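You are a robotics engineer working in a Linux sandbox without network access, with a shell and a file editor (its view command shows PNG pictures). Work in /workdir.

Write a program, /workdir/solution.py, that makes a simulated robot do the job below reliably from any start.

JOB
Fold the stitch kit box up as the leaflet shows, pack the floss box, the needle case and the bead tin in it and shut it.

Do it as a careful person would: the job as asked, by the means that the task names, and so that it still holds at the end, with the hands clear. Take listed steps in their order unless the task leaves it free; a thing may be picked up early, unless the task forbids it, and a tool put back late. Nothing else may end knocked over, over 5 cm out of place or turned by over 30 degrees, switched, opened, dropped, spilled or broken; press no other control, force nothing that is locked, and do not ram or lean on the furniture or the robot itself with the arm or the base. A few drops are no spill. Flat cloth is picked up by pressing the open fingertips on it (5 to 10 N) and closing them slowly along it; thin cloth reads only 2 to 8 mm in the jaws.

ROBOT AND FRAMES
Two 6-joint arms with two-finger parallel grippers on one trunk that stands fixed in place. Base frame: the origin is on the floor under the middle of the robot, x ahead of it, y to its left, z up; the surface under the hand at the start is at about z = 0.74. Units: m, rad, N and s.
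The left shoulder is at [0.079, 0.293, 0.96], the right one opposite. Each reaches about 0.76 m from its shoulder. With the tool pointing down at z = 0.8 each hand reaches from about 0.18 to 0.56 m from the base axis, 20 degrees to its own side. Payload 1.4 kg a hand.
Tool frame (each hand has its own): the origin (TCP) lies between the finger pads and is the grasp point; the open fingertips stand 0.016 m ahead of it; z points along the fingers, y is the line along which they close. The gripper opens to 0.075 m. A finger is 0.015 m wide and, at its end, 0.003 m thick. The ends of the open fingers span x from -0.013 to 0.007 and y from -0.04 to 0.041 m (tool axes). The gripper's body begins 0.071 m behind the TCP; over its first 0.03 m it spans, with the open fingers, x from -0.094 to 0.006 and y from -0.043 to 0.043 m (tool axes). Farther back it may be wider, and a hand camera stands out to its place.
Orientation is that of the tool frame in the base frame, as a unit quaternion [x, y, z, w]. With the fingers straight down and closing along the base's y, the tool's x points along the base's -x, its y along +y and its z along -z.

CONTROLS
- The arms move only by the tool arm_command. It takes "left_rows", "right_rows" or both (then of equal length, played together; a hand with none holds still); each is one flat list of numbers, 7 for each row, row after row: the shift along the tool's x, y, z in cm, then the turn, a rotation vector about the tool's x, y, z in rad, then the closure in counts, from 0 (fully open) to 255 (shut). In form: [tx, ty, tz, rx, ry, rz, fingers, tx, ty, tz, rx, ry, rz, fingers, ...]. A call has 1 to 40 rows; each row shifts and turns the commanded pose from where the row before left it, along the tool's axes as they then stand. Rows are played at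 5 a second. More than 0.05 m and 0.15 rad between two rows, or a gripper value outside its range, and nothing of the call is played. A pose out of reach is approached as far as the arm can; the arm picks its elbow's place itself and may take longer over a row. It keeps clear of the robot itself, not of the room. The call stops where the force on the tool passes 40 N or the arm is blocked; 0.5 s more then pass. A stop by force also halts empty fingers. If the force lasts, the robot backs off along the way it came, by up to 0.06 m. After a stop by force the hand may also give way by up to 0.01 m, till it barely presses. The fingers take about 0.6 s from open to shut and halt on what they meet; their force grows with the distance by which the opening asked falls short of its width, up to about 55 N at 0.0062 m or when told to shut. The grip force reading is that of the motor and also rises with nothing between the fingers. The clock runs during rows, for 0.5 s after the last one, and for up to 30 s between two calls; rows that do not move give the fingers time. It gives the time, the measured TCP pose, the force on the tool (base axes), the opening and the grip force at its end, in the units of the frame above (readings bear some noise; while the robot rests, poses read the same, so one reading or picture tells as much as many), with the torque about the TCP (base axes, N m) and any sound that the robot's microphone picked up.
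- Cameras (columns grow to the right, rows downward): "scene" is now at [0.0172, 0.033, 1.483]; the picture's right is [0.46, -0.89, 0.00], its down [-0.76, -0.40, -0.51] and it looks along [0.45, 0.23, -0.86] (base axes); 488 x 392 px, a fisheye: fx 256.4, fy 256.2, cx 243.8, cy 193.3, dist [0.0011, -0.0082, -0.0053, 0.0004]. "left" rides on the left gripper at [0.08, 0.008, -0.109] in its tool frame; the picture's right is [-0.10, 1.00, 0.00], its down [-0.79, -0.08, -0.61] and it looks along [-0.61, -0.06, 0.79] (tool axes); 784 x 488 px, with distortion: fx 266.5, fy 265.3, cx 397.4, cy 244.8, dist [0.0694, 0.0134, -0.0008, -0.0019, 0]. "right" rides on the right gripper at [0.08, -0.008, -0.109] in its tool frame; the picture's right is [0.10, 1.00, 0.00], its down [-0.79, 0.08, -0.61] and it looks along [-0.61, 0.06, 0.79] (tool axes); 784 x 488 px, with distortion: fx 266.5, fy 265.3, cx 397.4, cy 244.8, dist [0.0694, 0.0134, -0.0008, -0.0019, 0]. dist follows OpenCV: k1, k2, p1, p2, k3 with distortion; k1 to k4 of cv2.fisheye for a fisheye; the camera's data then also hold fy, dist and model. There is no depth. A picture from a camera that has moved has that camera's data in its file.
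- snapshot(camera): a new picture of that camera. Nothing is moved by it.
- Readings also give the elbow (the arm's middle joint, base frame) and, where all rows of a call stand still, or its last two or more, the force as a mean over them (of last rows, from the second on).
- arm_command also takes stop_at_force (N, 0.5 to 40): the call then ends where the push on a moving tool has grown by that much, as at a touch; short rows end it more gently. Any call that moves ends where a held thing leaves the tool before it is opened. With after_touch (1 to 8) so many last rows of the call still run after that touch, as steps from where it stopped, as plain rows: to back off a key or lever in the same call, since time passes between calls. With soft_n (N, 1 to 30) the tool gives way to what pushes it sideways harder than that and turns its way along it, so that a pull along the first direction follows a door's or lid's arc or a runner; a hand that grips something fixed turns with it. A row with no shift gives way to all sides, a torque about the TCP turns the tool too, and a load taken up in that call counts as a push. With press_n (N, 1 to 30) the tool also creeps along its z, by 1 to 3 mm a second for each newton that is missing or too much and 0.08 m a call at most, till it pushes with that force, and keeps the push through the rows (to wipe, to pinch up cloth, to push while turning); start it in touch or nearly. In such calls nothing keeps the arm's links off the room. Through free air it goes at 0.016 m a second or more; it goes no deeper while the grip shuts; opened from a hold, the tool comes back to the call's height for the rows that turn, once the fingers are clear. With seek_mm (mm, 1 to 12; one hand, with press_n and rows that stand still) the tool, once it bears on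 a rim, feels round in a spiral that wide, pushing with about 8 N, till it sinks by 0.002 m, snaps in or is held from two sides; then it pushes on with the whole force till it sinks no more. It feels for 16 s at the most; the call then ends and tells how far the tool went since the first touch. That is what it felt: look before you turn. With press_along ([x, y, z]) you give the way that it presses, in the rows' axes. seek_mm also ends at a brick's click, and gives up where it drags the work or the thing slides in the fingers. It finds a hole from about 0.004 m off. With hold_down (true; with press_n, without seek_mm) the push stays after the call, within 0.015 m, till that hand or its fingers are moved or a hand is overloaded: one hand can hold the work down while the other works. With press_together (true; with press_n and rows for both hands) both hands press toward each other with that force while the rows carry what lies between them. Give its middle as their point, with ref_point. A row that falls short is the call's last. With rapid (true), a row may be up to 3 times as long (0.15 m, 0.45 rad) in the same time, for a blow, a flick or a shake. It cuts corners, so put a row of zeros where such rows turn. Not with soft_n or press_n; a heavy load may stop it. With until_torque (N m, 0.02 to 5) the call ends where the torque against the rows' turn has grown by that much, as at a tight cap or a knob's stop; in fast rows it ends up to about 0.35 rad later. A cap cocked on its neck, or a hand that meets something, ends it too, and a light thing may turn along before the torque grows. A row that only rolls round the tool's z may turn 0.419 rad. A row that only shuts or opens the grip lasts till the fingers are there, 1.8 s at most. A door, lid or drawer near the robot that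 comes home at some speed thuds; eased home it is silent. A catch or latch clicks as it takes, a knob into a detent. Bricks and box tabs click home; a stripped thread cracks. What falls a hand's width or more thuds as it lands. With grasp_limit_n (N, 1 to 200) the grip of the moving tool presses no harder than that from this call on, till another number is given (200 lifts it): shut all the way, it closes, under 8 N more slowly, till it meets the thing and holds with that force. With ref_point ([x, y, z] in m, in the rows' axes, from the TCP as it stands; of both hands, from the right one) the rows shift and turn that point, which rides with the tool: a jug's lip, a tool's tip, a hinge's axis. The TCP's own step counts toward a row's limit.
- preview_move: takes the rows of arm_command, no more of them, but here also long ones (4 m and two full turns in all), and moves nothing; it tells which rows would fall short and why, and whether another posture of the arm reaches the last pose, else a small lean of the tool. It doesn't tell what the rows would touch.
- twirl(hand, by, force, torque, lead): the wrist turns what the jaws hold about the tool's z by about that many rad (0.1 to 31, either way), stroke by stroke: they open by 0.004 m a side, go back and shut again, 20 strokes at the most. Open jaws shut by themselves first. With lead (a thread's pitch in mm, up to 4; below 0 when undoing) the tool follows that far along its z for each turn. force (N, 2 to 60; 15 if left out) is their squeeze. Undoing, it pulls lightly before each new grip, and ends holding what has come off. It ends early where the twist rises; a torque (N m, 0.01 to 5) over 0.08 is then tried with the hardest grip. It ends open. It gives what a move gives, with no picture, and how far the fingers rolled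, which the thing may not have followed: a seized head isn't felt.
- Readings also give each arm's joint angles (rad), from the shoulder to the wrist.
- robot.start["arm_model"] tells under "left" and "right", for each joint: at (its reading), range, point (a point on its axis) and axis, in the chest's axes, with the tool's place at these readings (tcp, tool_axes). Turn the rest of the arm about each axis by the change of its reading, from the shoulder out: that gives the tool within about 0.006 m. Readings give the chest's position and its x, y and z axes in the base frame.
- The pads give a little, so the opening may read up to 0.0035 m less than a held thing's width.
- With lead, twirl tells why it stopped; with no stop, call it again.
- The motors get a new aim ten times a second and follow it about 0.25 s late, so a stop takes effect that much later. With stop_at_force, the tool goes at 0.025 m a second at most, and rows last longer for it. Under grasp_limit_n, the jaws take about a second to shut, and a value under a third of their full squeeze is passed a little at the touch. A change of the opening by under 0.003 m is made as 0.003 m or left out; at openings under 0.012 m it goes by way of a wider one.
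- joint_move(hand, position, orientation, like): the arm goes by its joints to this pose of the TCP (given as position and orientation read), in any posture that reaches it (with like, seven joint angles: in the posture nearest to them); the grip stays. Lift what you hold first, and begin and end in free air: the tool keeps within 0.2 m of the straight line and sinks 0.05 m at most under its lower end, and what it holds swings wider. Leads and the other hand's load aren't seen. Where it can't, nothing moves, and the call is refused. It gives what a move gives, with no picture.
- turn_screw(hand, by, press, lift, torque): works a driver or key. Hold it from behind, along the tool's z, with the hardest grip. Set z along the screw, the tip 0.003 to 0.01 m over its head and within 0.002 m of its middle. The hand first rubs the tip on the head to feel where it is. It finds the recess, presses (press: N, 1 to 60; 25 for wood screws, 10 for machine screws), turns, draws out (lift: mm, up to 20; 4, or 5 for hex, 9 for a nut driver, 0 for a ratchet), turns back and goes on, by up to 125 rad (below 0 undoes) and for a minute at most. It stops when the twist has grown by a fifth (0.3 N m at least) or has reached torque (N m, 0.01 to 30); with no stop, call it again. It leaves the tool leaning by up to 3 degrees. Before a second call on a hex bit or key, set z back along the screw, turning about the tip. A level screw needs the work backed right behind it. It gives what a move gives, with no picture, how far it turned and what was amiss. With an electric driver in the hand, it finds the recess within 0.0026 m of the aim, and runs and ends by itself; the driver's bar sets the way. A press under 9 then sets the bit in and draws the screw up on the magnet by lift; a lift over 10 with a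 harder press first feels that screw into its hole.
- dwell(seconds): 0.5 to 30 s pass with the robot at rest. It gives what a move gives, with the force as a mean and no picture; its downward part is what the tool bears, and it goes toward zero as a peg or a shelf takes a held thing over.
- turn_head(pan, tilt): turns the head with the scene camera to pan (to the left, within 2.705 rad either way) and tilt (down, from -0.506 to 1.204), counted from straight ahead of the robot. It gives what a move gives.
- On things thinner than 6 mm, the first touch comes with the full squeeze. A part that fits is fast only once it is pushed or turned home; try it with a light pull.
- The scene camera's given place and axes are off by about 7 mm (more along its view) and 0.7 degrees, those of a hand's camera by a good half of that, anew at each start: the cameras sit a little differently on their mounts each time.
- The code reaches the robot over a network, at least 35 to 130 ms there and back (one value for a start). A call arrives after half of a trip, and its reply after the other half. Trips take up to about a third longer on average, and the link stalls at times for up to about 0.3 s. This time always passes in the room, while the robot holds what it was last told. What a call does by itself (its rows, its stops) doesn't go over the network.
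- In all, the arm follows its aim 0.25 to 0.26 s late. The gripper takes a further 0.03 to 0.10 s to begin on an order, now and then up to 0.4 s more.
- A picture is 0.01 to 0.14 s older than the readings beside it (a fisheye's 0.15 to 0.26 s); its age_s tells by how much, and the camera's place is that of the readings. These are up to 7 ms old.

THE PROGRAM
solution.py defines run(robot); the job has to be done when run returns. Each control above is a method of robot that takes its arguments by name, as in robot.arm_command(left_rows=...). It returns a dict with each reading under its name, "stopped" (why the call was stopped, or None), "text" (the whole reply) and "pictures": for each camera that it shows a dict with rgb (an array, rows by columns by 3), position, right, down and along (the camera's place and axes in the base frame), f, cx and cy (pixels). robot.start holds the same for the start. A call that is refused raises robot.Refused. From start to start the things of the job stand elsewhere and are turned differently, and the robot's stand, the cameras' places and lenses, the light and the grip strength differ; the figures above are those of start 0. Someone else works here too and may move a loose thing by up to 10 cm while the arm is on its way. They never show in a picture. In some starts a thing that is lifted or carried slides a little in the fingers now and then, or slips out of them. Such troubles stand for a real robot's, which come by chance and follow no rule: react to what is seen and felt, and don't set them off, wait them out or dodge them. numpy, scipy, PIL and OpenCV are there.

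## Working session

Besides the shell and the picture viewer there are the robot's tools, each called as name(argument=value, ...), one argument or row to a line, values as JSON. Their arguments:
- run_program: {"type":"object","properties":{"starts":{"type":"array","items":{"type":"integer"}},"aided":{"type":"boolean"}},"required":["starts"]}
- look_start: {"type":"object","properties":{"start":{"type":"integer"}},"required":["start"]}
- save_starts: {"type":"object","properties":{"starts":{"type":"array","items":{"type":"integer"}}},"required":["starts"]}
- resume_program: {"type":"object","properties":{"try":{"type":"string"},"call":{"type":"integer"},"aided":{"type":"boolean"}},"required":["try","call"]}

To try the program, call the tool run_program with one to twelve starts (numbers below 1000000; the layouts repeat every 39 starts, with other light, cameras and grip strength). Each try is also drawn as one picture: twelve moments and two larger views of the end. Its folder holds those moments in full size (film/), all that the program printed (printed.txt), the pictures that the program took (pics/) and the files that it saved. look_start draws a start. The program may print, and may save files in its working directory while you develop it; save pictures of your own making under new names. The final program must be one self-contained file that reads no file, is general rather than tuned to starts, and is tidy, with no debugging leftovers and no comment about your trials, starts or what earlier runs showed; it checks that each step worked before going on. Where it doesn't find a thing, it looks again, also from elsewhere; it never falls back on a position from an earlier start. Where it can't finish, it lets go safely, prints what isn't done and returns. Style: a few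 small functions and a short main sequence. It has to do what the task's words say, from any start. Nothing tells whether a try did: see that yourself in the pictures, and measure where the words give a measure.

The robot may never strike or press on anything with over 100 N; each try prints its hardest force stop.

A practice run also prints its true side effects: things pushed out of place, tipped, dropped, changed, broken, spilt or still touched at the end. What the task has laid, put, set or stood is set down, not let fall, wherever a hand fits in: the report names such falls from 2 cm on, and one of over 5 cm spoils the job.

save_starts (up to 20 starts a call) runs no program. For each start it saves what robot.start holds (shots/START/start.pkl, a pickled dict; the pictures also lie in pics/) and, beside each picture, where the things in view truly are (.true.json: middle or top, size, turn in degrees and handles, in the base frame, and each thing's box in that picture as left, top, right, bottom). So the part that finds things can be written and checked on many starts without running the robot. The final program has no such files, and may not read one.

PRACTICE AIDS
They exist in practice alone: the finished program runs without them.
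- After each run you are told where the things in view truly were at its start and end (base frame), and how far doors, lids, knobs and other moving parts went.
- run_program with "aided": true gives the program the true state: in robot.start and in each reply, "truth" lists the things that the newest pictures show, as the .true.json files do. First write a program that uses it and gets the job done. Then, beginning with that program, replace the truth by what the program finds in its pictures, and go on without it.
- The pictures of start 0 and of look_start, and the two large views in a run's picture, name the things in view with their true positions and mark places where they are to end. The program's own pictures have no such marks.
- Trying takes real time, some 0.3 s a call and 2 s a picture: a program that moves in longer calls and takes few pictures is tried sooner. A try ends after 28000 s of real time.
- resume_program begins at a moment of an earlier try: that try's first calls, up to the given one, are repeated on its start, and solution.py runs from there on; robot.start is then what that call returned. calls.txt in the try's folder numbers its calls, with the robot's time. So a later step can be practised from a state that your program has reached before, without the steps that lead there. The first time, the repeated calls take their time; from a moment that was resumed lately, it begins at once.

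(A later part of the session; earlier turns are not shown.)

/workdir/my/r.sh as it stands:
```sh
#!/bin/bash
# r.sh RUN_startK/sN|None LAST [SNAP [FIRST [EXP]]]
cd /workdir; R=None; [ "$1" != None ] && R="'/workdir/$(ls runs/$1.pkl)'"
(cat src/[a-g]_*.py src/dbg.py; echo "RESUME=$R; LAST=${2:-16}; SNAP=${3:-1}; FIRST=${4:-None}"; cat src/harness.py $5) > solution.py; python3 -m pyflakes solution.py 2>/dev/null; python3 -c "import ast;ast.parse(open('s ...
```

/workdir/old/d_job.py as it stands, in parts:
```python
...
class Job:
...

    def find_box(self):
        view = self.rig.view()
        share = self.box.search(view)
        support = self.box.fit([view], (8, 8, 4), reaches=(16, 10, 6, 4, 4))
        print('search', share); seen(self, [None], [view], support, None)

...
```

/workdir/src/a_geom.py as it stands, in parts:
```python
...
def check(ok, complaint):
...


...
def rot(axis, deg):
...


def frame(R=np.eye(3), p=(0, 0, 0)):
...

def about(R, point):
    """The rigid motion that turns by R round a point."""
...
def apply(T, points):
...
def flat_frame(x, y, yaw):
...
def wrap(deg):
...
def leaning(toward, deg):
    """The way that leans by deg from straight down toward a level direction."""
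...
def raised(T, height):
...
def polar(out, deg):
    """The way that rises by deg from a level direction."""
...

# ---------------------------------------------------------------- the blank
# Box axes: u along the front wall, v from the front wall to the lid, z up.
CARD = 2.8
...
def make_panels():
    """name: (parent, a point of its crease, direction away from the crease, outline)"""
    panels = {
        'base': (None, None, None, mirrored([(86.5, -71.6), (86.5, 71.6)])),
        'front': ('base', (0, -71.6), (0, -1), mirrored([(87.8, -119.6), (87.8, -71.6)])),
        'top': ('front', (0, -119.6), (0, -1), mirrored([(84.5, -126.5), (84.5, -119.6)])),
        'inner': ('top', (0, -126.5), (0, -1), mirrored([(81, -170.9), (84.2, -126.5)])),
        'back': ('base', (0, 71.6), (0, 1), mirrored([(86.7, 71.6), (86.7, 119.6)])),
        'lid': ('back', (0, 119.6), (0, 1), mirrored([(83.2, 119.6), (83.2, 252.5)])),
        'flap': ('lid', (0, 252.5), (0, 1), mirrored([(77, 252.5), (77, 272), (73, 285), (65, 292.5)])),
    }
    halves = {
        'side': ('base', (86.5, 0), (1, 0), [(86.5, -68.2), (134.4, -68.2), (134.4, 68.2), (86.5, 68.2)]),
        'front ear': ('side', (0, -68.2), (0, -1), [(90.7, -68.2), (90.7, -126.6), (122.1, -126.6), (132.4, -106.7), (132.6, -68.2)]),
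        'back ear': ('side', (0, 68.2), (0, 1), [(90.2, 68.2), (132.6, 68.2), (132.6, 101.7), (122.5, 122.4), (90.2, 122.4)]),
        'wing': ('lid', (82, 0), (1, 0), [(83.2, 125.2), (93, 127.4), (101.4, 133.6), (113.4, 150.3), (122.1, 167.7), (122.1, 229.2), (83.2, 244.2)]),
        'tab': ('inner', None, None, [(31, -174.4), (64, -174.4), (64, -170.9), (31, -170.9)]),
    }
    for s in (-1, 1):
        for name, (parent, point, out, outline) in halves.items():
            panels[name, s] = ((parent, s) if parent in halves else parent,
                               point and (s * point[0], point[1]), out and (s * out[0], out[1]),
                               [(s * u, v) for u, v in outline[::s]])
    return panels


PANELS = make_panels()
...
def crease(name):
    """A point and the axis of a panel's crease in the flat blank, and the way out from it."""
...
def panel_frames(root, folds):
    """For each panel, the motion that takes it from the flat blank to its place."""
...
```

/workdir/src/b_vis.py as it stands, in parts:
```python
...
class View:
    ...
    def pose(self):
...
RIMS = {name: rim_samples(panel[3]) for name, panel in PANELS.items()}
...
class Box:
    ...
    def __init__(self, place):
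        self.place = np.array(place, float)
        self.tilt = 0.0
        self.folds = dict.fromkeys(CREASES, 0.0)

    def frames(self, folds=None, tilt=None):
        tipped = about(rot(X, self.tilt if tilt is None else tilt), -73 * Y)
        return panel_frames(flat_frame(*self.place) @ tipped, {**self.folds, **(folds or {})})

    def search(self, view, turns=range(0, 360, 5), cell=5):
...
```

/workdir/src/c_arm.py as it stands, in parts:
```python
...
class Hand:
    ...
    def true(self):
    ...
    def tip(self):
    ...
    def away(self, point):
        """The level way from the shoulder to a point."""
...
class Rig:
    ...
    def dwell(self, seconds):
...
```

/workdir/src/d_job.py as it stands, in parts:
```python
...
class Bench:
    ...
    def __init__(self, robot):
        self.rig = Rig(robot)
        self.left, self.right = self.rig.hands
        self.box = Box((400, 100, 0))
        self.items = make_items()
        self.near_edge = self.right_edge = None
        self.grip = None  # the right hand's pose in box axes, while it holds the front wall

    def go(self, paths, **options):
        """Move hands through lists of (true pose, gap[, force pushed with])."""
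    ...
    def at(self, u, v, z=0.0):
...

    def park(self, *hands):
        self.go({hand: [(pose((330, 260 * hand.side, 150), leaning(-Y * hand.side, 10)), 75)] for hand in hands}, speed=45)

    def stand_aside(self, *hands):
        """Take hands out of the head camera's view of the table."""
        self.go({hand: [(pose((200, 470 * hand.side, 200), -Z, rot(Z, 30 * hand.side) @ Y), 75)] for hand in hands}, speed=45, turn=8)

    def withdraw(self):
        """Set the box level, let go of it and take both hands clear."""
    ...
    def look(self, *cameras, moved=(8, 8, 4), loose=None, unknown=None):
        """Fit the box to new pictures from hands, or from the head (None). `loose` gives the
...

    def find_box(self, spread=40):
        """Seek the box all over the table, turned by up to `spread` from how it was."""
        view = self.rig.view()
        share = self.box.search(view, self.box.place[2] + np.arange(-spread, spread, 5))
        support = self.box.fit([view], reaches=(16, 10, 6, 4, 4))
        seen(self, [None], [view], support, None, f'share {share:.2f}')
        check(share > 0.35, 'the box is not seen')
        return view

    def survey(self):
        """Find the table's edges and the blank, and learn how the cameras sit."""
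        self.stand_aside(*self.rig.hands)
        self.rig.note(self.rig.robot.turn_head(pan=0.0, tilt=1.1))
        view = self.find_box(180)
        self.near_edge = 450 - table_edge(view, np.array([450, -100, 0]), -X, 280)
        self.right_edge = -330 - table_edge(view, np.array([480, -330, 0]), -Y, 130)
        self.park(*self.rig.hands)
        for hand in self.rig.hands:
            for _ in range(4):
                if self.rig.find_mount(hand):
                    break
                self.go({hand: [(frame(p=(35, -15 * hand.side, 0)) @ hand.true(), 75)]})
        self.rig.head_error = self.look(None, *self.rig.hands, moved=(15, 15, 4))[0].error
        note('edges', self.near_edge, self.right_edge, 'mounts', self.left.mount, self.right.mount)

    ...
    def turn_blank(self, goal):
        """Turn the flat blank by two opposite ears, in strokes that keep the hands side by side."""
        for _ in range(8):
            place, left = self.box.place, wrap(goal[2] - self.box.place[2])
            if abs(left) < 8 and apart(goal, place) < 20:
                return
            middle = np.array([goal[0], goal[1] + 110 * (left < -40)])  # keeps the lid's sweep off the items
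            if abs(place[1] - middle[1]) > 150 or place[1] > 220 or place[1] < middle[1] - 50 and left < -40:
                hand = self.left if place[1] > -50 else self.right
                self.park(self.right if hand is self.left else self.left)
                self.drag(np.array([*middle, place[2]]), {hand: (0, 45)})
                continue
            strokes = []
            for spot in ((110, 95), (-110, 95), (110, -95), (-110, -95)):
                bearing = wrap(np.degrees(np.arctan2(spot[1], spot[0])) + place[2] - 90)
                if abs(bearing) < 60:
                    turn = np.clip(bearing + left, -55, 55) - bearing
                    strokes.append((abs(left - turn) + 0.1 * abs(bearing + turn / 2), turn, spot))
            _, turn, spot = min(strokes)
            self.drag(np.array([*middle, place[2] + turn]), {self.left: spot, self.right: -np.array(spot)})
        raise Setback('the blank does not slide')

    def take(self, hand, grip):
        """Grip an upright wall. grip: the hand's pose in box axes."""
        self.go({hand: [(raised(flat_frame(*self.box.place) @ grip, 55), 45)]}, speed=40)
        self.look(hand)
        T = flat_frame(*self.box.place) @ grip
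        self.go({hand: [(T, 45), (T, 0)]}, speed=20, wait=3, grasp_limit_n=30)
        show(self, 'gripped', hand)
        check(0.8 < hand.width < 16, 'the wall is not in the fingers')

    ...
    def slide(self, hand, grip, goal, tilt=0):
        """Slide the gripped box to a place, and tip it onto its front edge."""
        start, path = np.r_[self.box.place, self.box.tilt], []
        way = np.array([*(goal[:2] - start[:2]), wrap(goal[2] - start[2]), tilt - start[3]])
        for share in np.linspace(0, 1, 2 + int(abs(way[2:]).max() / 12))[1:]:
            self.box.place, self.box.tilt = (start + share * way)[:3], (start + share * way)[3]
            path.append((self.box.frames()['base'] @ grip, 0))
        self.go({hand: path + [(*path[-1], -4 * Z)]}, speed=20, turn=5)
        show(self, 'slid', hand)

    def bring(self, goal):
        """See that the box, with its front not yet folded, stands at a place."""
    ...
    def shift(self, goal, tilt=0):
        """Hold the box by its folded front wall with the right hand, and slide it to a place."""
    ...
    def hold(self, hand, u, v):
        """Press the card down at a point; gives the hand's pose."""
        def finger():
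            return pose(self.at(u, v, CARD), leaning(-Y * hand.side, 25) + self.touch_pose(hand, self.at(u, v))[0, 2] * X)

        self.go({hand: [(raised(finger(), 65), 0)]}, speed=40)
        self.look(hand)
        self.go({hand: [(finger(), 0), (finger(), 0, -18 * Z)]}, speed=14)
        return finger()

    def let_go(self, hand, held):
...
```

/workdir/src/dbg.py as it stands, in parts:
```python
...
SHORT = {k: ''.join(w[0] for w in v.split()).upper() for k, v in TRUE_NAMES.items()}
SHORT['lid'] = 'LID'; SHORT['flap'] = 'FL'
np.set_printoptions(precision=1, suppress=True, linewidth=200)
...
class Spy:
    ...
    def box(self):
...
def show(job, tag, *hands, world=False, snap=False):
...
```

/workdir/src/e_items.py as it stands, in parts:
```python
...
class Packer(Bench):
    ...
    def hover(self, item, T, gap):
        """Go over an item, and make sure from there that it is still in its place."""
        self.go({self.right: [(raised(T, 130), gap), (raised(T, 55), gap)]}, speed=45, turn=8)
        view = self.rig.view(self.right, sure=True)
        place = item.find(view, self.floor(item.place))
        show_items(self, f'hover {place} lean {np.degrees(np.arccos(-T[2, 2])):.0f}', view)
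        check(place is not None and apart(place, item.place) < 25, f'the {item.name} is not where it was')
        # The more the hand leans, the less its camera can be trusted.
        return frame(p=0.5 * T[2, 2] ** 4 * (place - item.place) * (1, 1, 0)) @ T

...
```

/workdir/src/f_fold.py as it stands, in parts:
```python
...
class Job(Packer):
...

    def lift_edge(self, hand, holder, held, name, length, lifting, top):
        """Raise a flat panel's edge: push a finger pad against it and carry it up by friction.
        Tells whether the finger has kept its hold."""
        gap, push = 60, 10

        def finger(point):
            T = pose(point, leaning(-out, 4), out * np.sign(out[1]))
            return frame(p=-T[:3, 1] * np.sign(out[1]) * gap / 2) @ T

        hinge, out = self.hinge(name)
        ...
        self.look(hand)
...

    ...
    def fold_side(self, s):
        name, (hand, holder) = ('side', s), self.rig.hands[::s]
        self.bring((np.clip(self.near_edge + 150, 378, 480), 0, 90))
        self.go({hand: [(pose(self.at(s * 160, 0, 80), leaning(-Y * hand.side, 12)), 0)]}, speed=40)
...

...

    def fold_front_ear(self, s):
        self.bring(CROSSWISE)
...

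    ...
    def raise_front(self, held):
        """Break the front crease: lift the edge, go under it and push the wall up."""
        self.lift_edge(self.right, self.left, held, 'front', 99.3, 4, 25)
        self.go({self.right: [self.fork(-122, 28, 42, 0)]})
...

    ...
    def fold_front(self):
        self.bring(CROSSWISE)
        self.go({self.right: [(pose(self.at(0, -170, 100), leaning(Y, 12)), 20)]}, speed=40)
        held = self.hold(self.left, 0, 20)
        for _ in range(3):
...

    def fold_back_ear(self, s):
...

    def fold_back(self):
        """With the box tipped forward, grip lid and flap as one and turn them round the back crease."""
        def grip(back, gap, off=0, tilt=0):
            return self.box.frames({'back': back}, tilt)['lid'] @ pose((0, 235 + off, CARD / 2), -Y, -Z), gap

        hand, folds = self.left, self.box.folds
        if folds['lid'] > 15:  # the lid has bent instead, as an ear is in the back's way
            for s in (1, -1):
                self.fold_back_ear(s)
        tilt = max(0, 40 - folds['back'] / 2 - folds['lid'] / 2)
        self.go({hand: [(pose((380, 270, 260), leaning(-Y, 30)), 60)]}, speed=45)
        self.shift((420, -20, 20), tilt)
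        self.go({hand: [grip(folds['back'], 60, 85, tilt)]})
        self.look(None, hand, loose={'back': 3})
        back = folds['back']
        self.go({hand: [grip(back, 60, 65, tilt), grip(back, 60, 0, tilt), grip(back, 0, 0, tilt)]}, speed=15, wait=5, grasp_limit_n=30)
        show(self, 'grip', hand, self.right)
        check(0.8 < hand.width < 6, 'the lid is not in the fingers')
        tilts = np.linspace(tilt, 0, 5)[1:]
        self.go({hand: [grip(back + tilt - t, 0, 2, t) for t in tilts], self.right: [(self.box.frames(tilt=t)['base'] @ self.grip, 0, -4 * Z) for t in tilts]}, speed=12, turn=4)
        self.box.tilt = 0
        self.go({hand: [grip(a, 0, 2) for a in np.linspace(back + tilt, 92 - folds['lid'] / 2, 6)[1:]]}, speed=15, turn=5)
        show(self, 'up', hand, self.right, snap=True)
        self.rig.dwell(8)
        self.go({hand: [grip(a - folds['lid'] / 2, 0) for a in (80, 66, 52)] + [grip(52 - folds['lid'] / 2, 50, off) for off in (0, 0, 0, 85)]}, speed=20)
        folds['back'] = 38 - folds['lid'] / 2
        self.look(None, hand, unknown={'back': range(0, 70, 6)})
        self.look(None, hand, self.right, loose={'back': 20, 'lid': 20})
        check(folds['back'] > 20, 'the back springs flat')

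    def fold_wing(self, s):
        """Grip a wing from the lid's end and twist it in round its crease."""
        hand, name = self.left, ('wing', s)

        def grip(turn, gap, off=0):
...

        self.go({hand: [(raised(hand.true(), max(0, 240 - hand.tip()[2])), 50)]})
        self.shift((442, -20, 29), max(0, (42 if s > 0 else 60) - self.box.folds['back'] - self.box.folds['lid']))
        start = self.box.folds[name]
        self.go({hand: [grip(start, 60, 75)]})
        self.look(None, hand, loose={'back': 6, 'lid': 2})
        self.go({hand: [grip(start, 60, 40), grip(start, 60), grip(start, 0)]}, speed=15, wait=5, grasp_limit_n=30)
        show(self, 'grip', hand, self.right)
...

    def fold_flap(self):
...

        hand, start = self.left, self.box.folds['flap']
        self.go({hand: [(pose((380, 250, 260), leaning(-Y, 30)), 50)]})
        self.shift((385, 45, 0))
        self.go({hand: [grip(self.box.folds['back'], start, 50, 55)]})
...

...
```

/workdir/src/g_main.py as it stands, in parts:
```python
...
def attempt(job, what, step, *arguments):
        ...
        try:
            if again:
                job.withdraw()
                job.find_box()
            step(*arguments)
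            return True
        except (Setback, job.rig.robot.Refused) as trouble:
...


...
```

View /workdir/my/a.png

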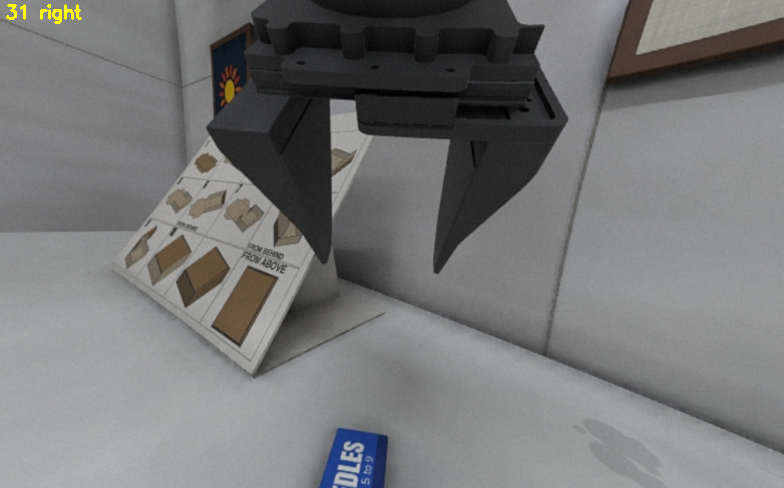

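```bash
cd /workdir; python3 - <<'EOF'
import re
def sub(f, a, b, n=1):
    s=open('src/'+f).read(); assert s.count(a)>=1, (f,a); assert n==0 or s.count(a)==n, (f,a,s.count(a)); open('src/'+f,'w').write(s.replace(a,b))
# tilt becomes the base's fold
sub('a_geom.py', """    \"\"\"name: (parent, a point of its crease, direction away from the crease, outline)\"\"\"
    panels = {
        'base': (None, None, None, mirrored""", """    \"\"\"name: (parent, a point of its crease, direction away from the crease, outline).
    The base's crease is the front edge, over which the box is tipped.\"\"\"
    panels = {
        'base': (None, (0, -73), (0, 1), mirrored""")
sub('b_vis.py', """        self.tilt = 0.0
""", "")
sub('b_vis.py', """    def frames(self, folds=None, tilt=None):
        tipped = about(rot(X, self.tilt if tilt is None else tilt), -73 * Y)
        return panel_frames(flat_frame(*self.place) @ tipped, {**self.folds, **(folds or {})})
""", """    def frames(self, folds=None):
        return panel_frames(flat_frame(*self.place), {**self.folds, **(folds or {})})

    def height_near(self, way):
        \"\"\"How high the card stands near some points.\"\"\"
        rims = np.vstack([apply(T, RIMS[name][0]) for name, T in self.frames().items()])
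        return rims[np.linalg.norm(rims[:, None, :2] - way[:, :2], axis=2).min(1) < 60, 2].max(initial=0)
""")
sub('dbg.py', "SHORT['lid'] = 'LID';", "SHORT['base'] = 'T'; SHORT['lid'] = 'LID';")
sub('d_job.py', """        start, path = np.r_[self.box.place, self.box.tilt], []""", """        start, path = np.r_[self.box.place, self.box.folds['base']], []""")
sub('d_job.py', "self.box.place, self.box.tilt = (start", "self.box.place, self.box.folds['base'] = (start")
# travel
sub('d_job.py', """    def park(self, *hands):
        self.go({hand: [(pose((330, 260 * hand.side, 150), leaning(-Y * hand.side, 10)), 75)] for hand in hands}, speed=45)
""", """    def travel(self, goals, gap):
        \"\"\"Take hands to poses, over whatever of the box stands near their way.\"\"\"
        paths = {}
        for hand, T in goals.items():
            height = self.box.height_near(np.linspace(hand.tip(), T[:3, 3], 12)) + 25
            paths[hand] = [(raised(P, max(0, height - P[2, 3])), opening) for P, opening in ((hand.true(), hand.gap), (T, gap))] + [(T, gap)]
        self.go(paths, speed=42, turn=8)

    def park(self, *hands):
        spots = {hand: np.array([[330, 260 * hand.side, 0]]) for hand in hands}
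        self.travel({hand: pose(spot[0] + max(150, self.box.height_near(spot) + 40) * Z, leaning(-Y * hand.side, 10)) for hand, spot in spots.items()}, 75)
""")
sub('d_job.py', """        self.go({hand: [(pose((200, 470 * hand.side, 200), -Z, rot(Z, 30 * hand.side) @ Y), 75)] for hand in hands}, speed=45, turn=8)""",
"""        self.travel({hand: pose((200, 470 * hand.side, 200), -Z, rot(Z, 30 * hand.side) @ Y) for hand in hands}, 75)""")
sub('d_job.py', """        self.go({hand: [(raised(flat_frame(*self.box.place) @ grip, 55), 45)]}, speed=40)""", """        self.travel({hand: raised(flat_frame(*self.box.place) @ grip, 55)}, 45)""")
sub('d_job.py', """        self.go({hand: [(raised(finger(), 65), 0)]}, speed=40)""", """        self.travel({hand: raised(finger(), 65)}, 0)""")
sub('d_job.py', """        self.grip = None  # the right hand's pose in box axes, while it holds the front wall
""", """        self.grip = None  # the right hand's pose in box axes, while it holds the front wall
        self.in_work = {}  # the folds that a setback may leave at any of some angles
""")
sub('d_job.py', """    def find_box(self, spread=40):
        \"\"\"Seek the box all over the table, turned by up to `spread` from how it was.\"\"\"
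        view = self.rig.view()
""", """    def find_box(self):
        \"\"\"Seek the box all over the table: at first turned any way, later about as it was.\"\"\"
        view, spread = self.rig.view(), 180 if self.rig.head_error is None else 40
""")
sub('d_job.py', "view = self.find_box(180)", "view = self.find_box()")
sub('d_job.py', """    def survey(self):""", """    def recover(self):
        \"\"\"After a setback let go of everything, and see how the box stands now.\"\"\"
        self.withdraw()
        for hand in self.rig.hands:
            hand.error = np.zeros(6)
        self.find_box()
        if self.in_work:
            self.look(None, *self.rig.hands, unknown=self.in_work)

    def survey(self):""")
sub('g_main.py', """                job.withdraw()
                job.find_box()
            step(*arguments)
""", """                job.recover()
            step(*arguments)
            job.in_work = {}
""")
sub('d_job.py', "np.clip(self.near_edge + 150, 378, 480)", "", 0) if False else None
# sides
s=open('src/f_fold.py').read()
a=s.index("    def lift_edge("); b=s.index("    def fold_front_ear(")
s=s[:a]+'''    def lift_edge(self, hand, holder, held, name, length, lifting, tops):
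        """Raise a flat panel's edge: push a finger pad against it and carry it up by friction.
        The pad is sent to each of `tops` in turn, until it has passed the first."""
        gap, push = 60, 10

        def finger(point):
            T = pose(point, leaning(-out, 4), out * np.sign(out[1]))
            return frame(p=-T[:3, 1] * np.sign(out[1]) * gap / 2) @ T

        def carrying(a):
            return finger(hinge + length * polar(out, a)), gap, min(lifting, a / 2) * polar(out, a + 90) - push * polar(out, a)

        hinge, out = self.hinge(name)
        self.travel({hand: finger(hinge + (length + 14) * out + 30 * Z)}, gap)
        self.look(hand)
        hinge, out = self.hinge(name)
        edge = hinge + length * out - CARD / 2 * Z
        self.go({hand: [(finger(edge + 11 * out + 8 * Z), gap), (finger(edge + 10 * out), gap, -5 * Z), (finger(edge), gap, -5 * Z - push * out)],
                 holder: [(held, 0, -18 * Z)] * 2 + [(held, 0, -18 * Z + 0.6 * push * out)]}, speed=9)
        show(self, 'in', hand, holder)
        self.go({hand: [carrying(a) for a in (5, 13, 25)]}, speed=3)
        for top in tops:
            self.go({hand: [carrying(top)]}, speed=3)
            angle = bearing(hand.tip() + gap / 2 * out - hinge, out)
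            show(self, f'up {angle:.0f}', hand, holder)
            if angle > tops[0]:
                break
        self.go({hand: [(finger(hinge + (length + 12) * polar(out, angle)), gap), (finger(edge + 20 * out + 55 * Z), gap)], holder: [(held, 0, -18 * Z)]}, speed=15)

    def fold_over(self, hand, name, angle=150):
        """Go under a raised side with the shut fingers and push it over, harder while they lag."""
        hinge, out = self.hinge(name)

        def finger(point):
            return pose(point, leaning(-out, 42), out * np.sign(out[1]))

        self.go({hand: [(finger(hinge + 70 * out + 25 * Z), 0)]})
        self.go({hand: [(finger(hinge + 65 * out), 0, -3 * Z), (finger(hinge + 35 * out), 0, -2 * Z - 3 * out)]}, speed=8)
        show(self, 'under', hand)
        reached, force = 0, 2
        for _ in range(18):
            aim = min(reached + 28, angle + 10)
            self.go({hand: [(finger(hinge + 34 * polar(out, aim)), 0, force * polar(out, (reached + aim) / 2 + 90))]}, speed=6)
            reached = bearing(hand.tip() - hinge, out)
            show(self, f'over {reached:.0f} {force:.0f}', hand)
            force = np.clip(force + (aim - reached) / 7, 0, 22)
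            if reached > angle:
                break
        self.rig.dwell(6)
        self.go({hand: [(finger(hinge + 35 * polar(out, 100)), 0), (finger(hinge + 45 * out + 70 * Z), 0)]}, speed=20)

    def fold_side(self, s):
        name, (hand, holder) = ('side', s), self.rig.hands[::s]
        self.bring((np.clip(self.near_edge + 120, 378, 450), 0, 90))
        self.in_work = {name: range(0, 110, 6)}
        self.travel({hand: pose(self.at(s * 160, 0, 80), leaning(-Y * hand.side, 12))}, 0)
        held = self.hold(holder, -s * 22, 0)
        if self.box.folds[name] < 12:
            self.lift_edge(hand, holder, held, name, 47.9, 6.5, (46, 54, 62))
        else:
            self.look(hand, loose={name: 5})
        self.fold_over(hand, name)
        self.let_go(holder, held)
        self.box.folds.update({name: 90, ('front ear', s): -30, ('back ear', s): -30})
        self.look(None, holder, hand, unknown=self.in_work)
        check(self.box.folds[name] > 80, 'the side springs back')

    def swing_ear(self, hand, name, angle):
        """Swing an ear in round its upright crease, with the shut fingers as a peg."""
        def peg(turn, lift=0, force=0):
            T = self.box.frames()[PANELS[name][0]]
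            point, _, out = crease(name)
            root = apply(T, point + name[1] * 113 * X)
            radial, onward = (T[:3, :3] @ polar(out, a) for a in (turn, turn + 90))
            lean = np.degrees(np.arcsin(np.clip((np.linalg.norm(hand.away(root)) - 440) / 186, 0, 0.8)))
            along = leaning(hand.away(root), lean) - 0.3 * hand.side * Y
            return pose(root + 38 * radial - 10 * onward + lift * Z, along, rot(Z, -hand.side * 25 * (root[0] < 330)) @ Y), 0, force * onward

        self.in_work = {name: range(-42, 105, 12)}
        self.travel({hand: peg(-62, 50)[0]}, 0)
        self.look(hand)
        self.go({hand: [peg(-62, 45), peg(-62)] + [peg(a, 0, 2) for a in (-35, -10, 15, 40, 60, *range(85, angle - 10, 25), angle)]}, speed=12)
        T, _, onward = peg(angle, 0, 1)
        lag = (T[:3, 3] - hand.tip()) @ onward
        show(self, f'ear {lag:.0f}', hand)
        self.rig.dwell(3.5)
        self.go({hand: [peg(0.75 * angle, 5), peg(0.45 * angle, 15), peg(0.45 * angle, 50)]}, speed=20)
        self.box.folds[name] = 90
        self.look(None, hand, unknown=self.in_work)
        check(lag < 9 and self.box.folds[name] > 50, 'the ear stays out')

'''+s[b:]
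s=s.replace("self.lift_edge(self.right, self.left, held, 'front', 99.3, 4, 25)","self.lift_edge(self.right, self.left, held, 'front', 99.3, 4, (25,))")
a=s.index("    def fold_back(self)"); b=s.index("    def fold_wing(")
s=s[:a]+'''    def fold_back(self):
        """With the box tipped forward, grip lid and flap as one and draw them round the back crease."""
        def grip(back, gap, off=0, tilt=0, pull=0):
            frames = self.box.frames({'back': back, 'base': tilt})
            return frames['lid'] @ pose((0, 235 + off, CARD / 2), -Y, -Z), gap, pull * (frames['lid'][:3, 1] + frames['back'][:3, 2] / 2)

        hand, folds = self.left, self.box.folds
        if folds['lid'] > 15 and folds['back'] < 20:  # the lid has bent instead, as an ear is in the back's way
            for s in (1, -1):
                self.fold_back_ear(s)
        self.in_work = {'back': range(0, 70, 6), 'lid': range(0, 70, 6)}
        self.travel({hand: pose((380, 270, 260), leaning(-Y, 30))}, 60)
        self.shift((420, -20, 20), max(0, 40 - folds['back'] / 2 - folds['lid'] / 2))
        self.go({hand: [grip(folds['back'], 60, 85, folds['base'])]})
        self.look(None, hand, loose={'base': 4, 'back': 2})
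        back, tilt = folds['back'], folds['base']
        self.go({hand: [grip(back, 60, 65, tilt), grip(back, 60, 0, tilt), grip(back, 0, 0, tilt)]}, speed=15, wait=5, grasp_limit_n=30)
        show(self, 'grip', hand, self.right)
        check(0.8 < hand.width < 6, 'the lid is not in the fingers')
        tilts = np.linspace(tilt, 0, 5)[1:]
        self.go({hand: [grip(back + tilt - t, 0, 0, t, 2) for t in tilts],
                 self.right: [(self.box.frames({'base': t})['base'] @ self.grip, 0, -4 * Z) for t in tilts]}, speed=12, turn=4)
        folds['base'] = 0
        self.go({hand: [grip(a, 0, 0, 0, 3) for a in np.linspace(back + tilt, 90 - folds['lid'] * 0.7, 6)[1:]]}, speed=15, turn=5)
        show(self, 'up', hand, self.right, snap=True)
        self.rig.dwell(8)
        last = 52 - folds['lid'] / 2
        self.go({hand: [grip(last + 14, 0), grip(last, 0)] + [grip(last, 50, off) for off in (0, 0, 0, 85)]}, speed=20)
        folds['back'] = last - 14
        self.look(None, hand, unknown={'back': range(0, 70, 6)})
        self.look(None, hand, self.right, loose={'back': 20, 'lid': 20})
        check(folds['back'] > 20, 'the back springs flat')

'''+s[b:]
s=s.replace("self.look(None, hand, loose={'back': 6, 'lid': 2})\n        self.go({hand: [grip(start, 60, 40)","self.look(None, hand, loose={'base': 3, 'back': 6, 'lid': 2})\n        self.go({hand: [grip(start, 60, 40)")
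s=s.replace("""        self.go({hand: [(raised(hand.true(), max(0, 240 - hand.tip()[2])), 50)]})
""","""        self.in_work = {'back': range(0, 70, 6), name: range(0, 130, 6)}
        self.go({hand: [(raised(hand.true(), max(0, 240 - hand.tip()[2])), 50)]})
""")
s=s.replace("""        self.go({hand: [(pose((380, 250, 260), leaning(-Y, 30)), 50)]})
""","""        self.in_work = {'back': range(0, 70, 6), 'flap': range(0, 110, 6)}
        self.travel({hand: pose((380, 250, 260), leaning(-Y, 30))}, 50)
""")
s=s.replace("""        self.go({self.right: [(pose(self.at(0, -170, 100), leaning(Y, 12)), 20)]}, speed=40)
""","""        self.in_work = {'front': range(0, 95, 8), 'top': range(0, 95, 8), 'inner': range(0, 95, 8)}
        self.travel({self.right: pose(self.at(0, -170, 100), leaning(Y, 12))}, 20)
""")
open('src/f_fold.py','w').write(s)
sub('a_geom.py', """# ---------------------------------------------------------------- the blank
""", """def bearing(way, out):
    \"\"\"The angle by which a way rises from a level direction, from -90 to 270.\"\"\"
    return wrap(np.degrees(np.arctan2(way[2], way @ out)) - 90) + 90


# ---------------------------------------------------------------- the blank
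""")
sub('d_job.py', """                bearing = wrap(np.degrees(np.arctan2(spot[1], spot[0])) + place[2] - 90)
                if abs(bearing) < 60:
                    turn = np.clip(bearing + left, -55, 55) - bearing
                    strokes.append((abs(left - turn) + 0.1 * abs(bearing + turn / 2), turn, spot))""", """                skew = wrap(np.degrees(np.arctan2(spot[1], spot[0])) + place[2] - 90)
                if abs(skew) < 60:
                    turn = np.clip(skew + left, -55, 55) - skew
                    strokes.append((abs(left - turn) + 0.1 * abs(skew + turn / 2), turn, spot))""")
sub('e_items.py', """        self.go({self.right: [(raised(T, 130), gap), (raised(T, 55), gap)]}, speed=45, turn=8)
""", """        over = raised(T, 60) @ frame(p=-60 * T[2, 0] * X)  # in line with the camera's view
        self.go({self.right: [(raised(over, 75), gap), (over, gap)]}, speed=45, turn=8)
""")
EOF
grep -n "tilt" src/*.py | grep -v "f_fold\|dbg"; my/r.sh None 16 0
```

```text
src/d_job.py:101:        self.rig.note(self.rig.robot.turn_head(pan=0.0, tilt=1.1))
src/d_job.py:171:    def slide(self, hand, grip, goal, tilt=0):
src/d_job.py:174:        way = np.array([*(goal[:2] - start[:2]), wrap(goal[2] - start[2]), tilt - start[3]])
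src/d_job.py:197:    def shift(self, goal, tilt=0):
src/d_job.py:202:        self.slide(self.right, self.grip, np.array(goal, float), tilt)
```

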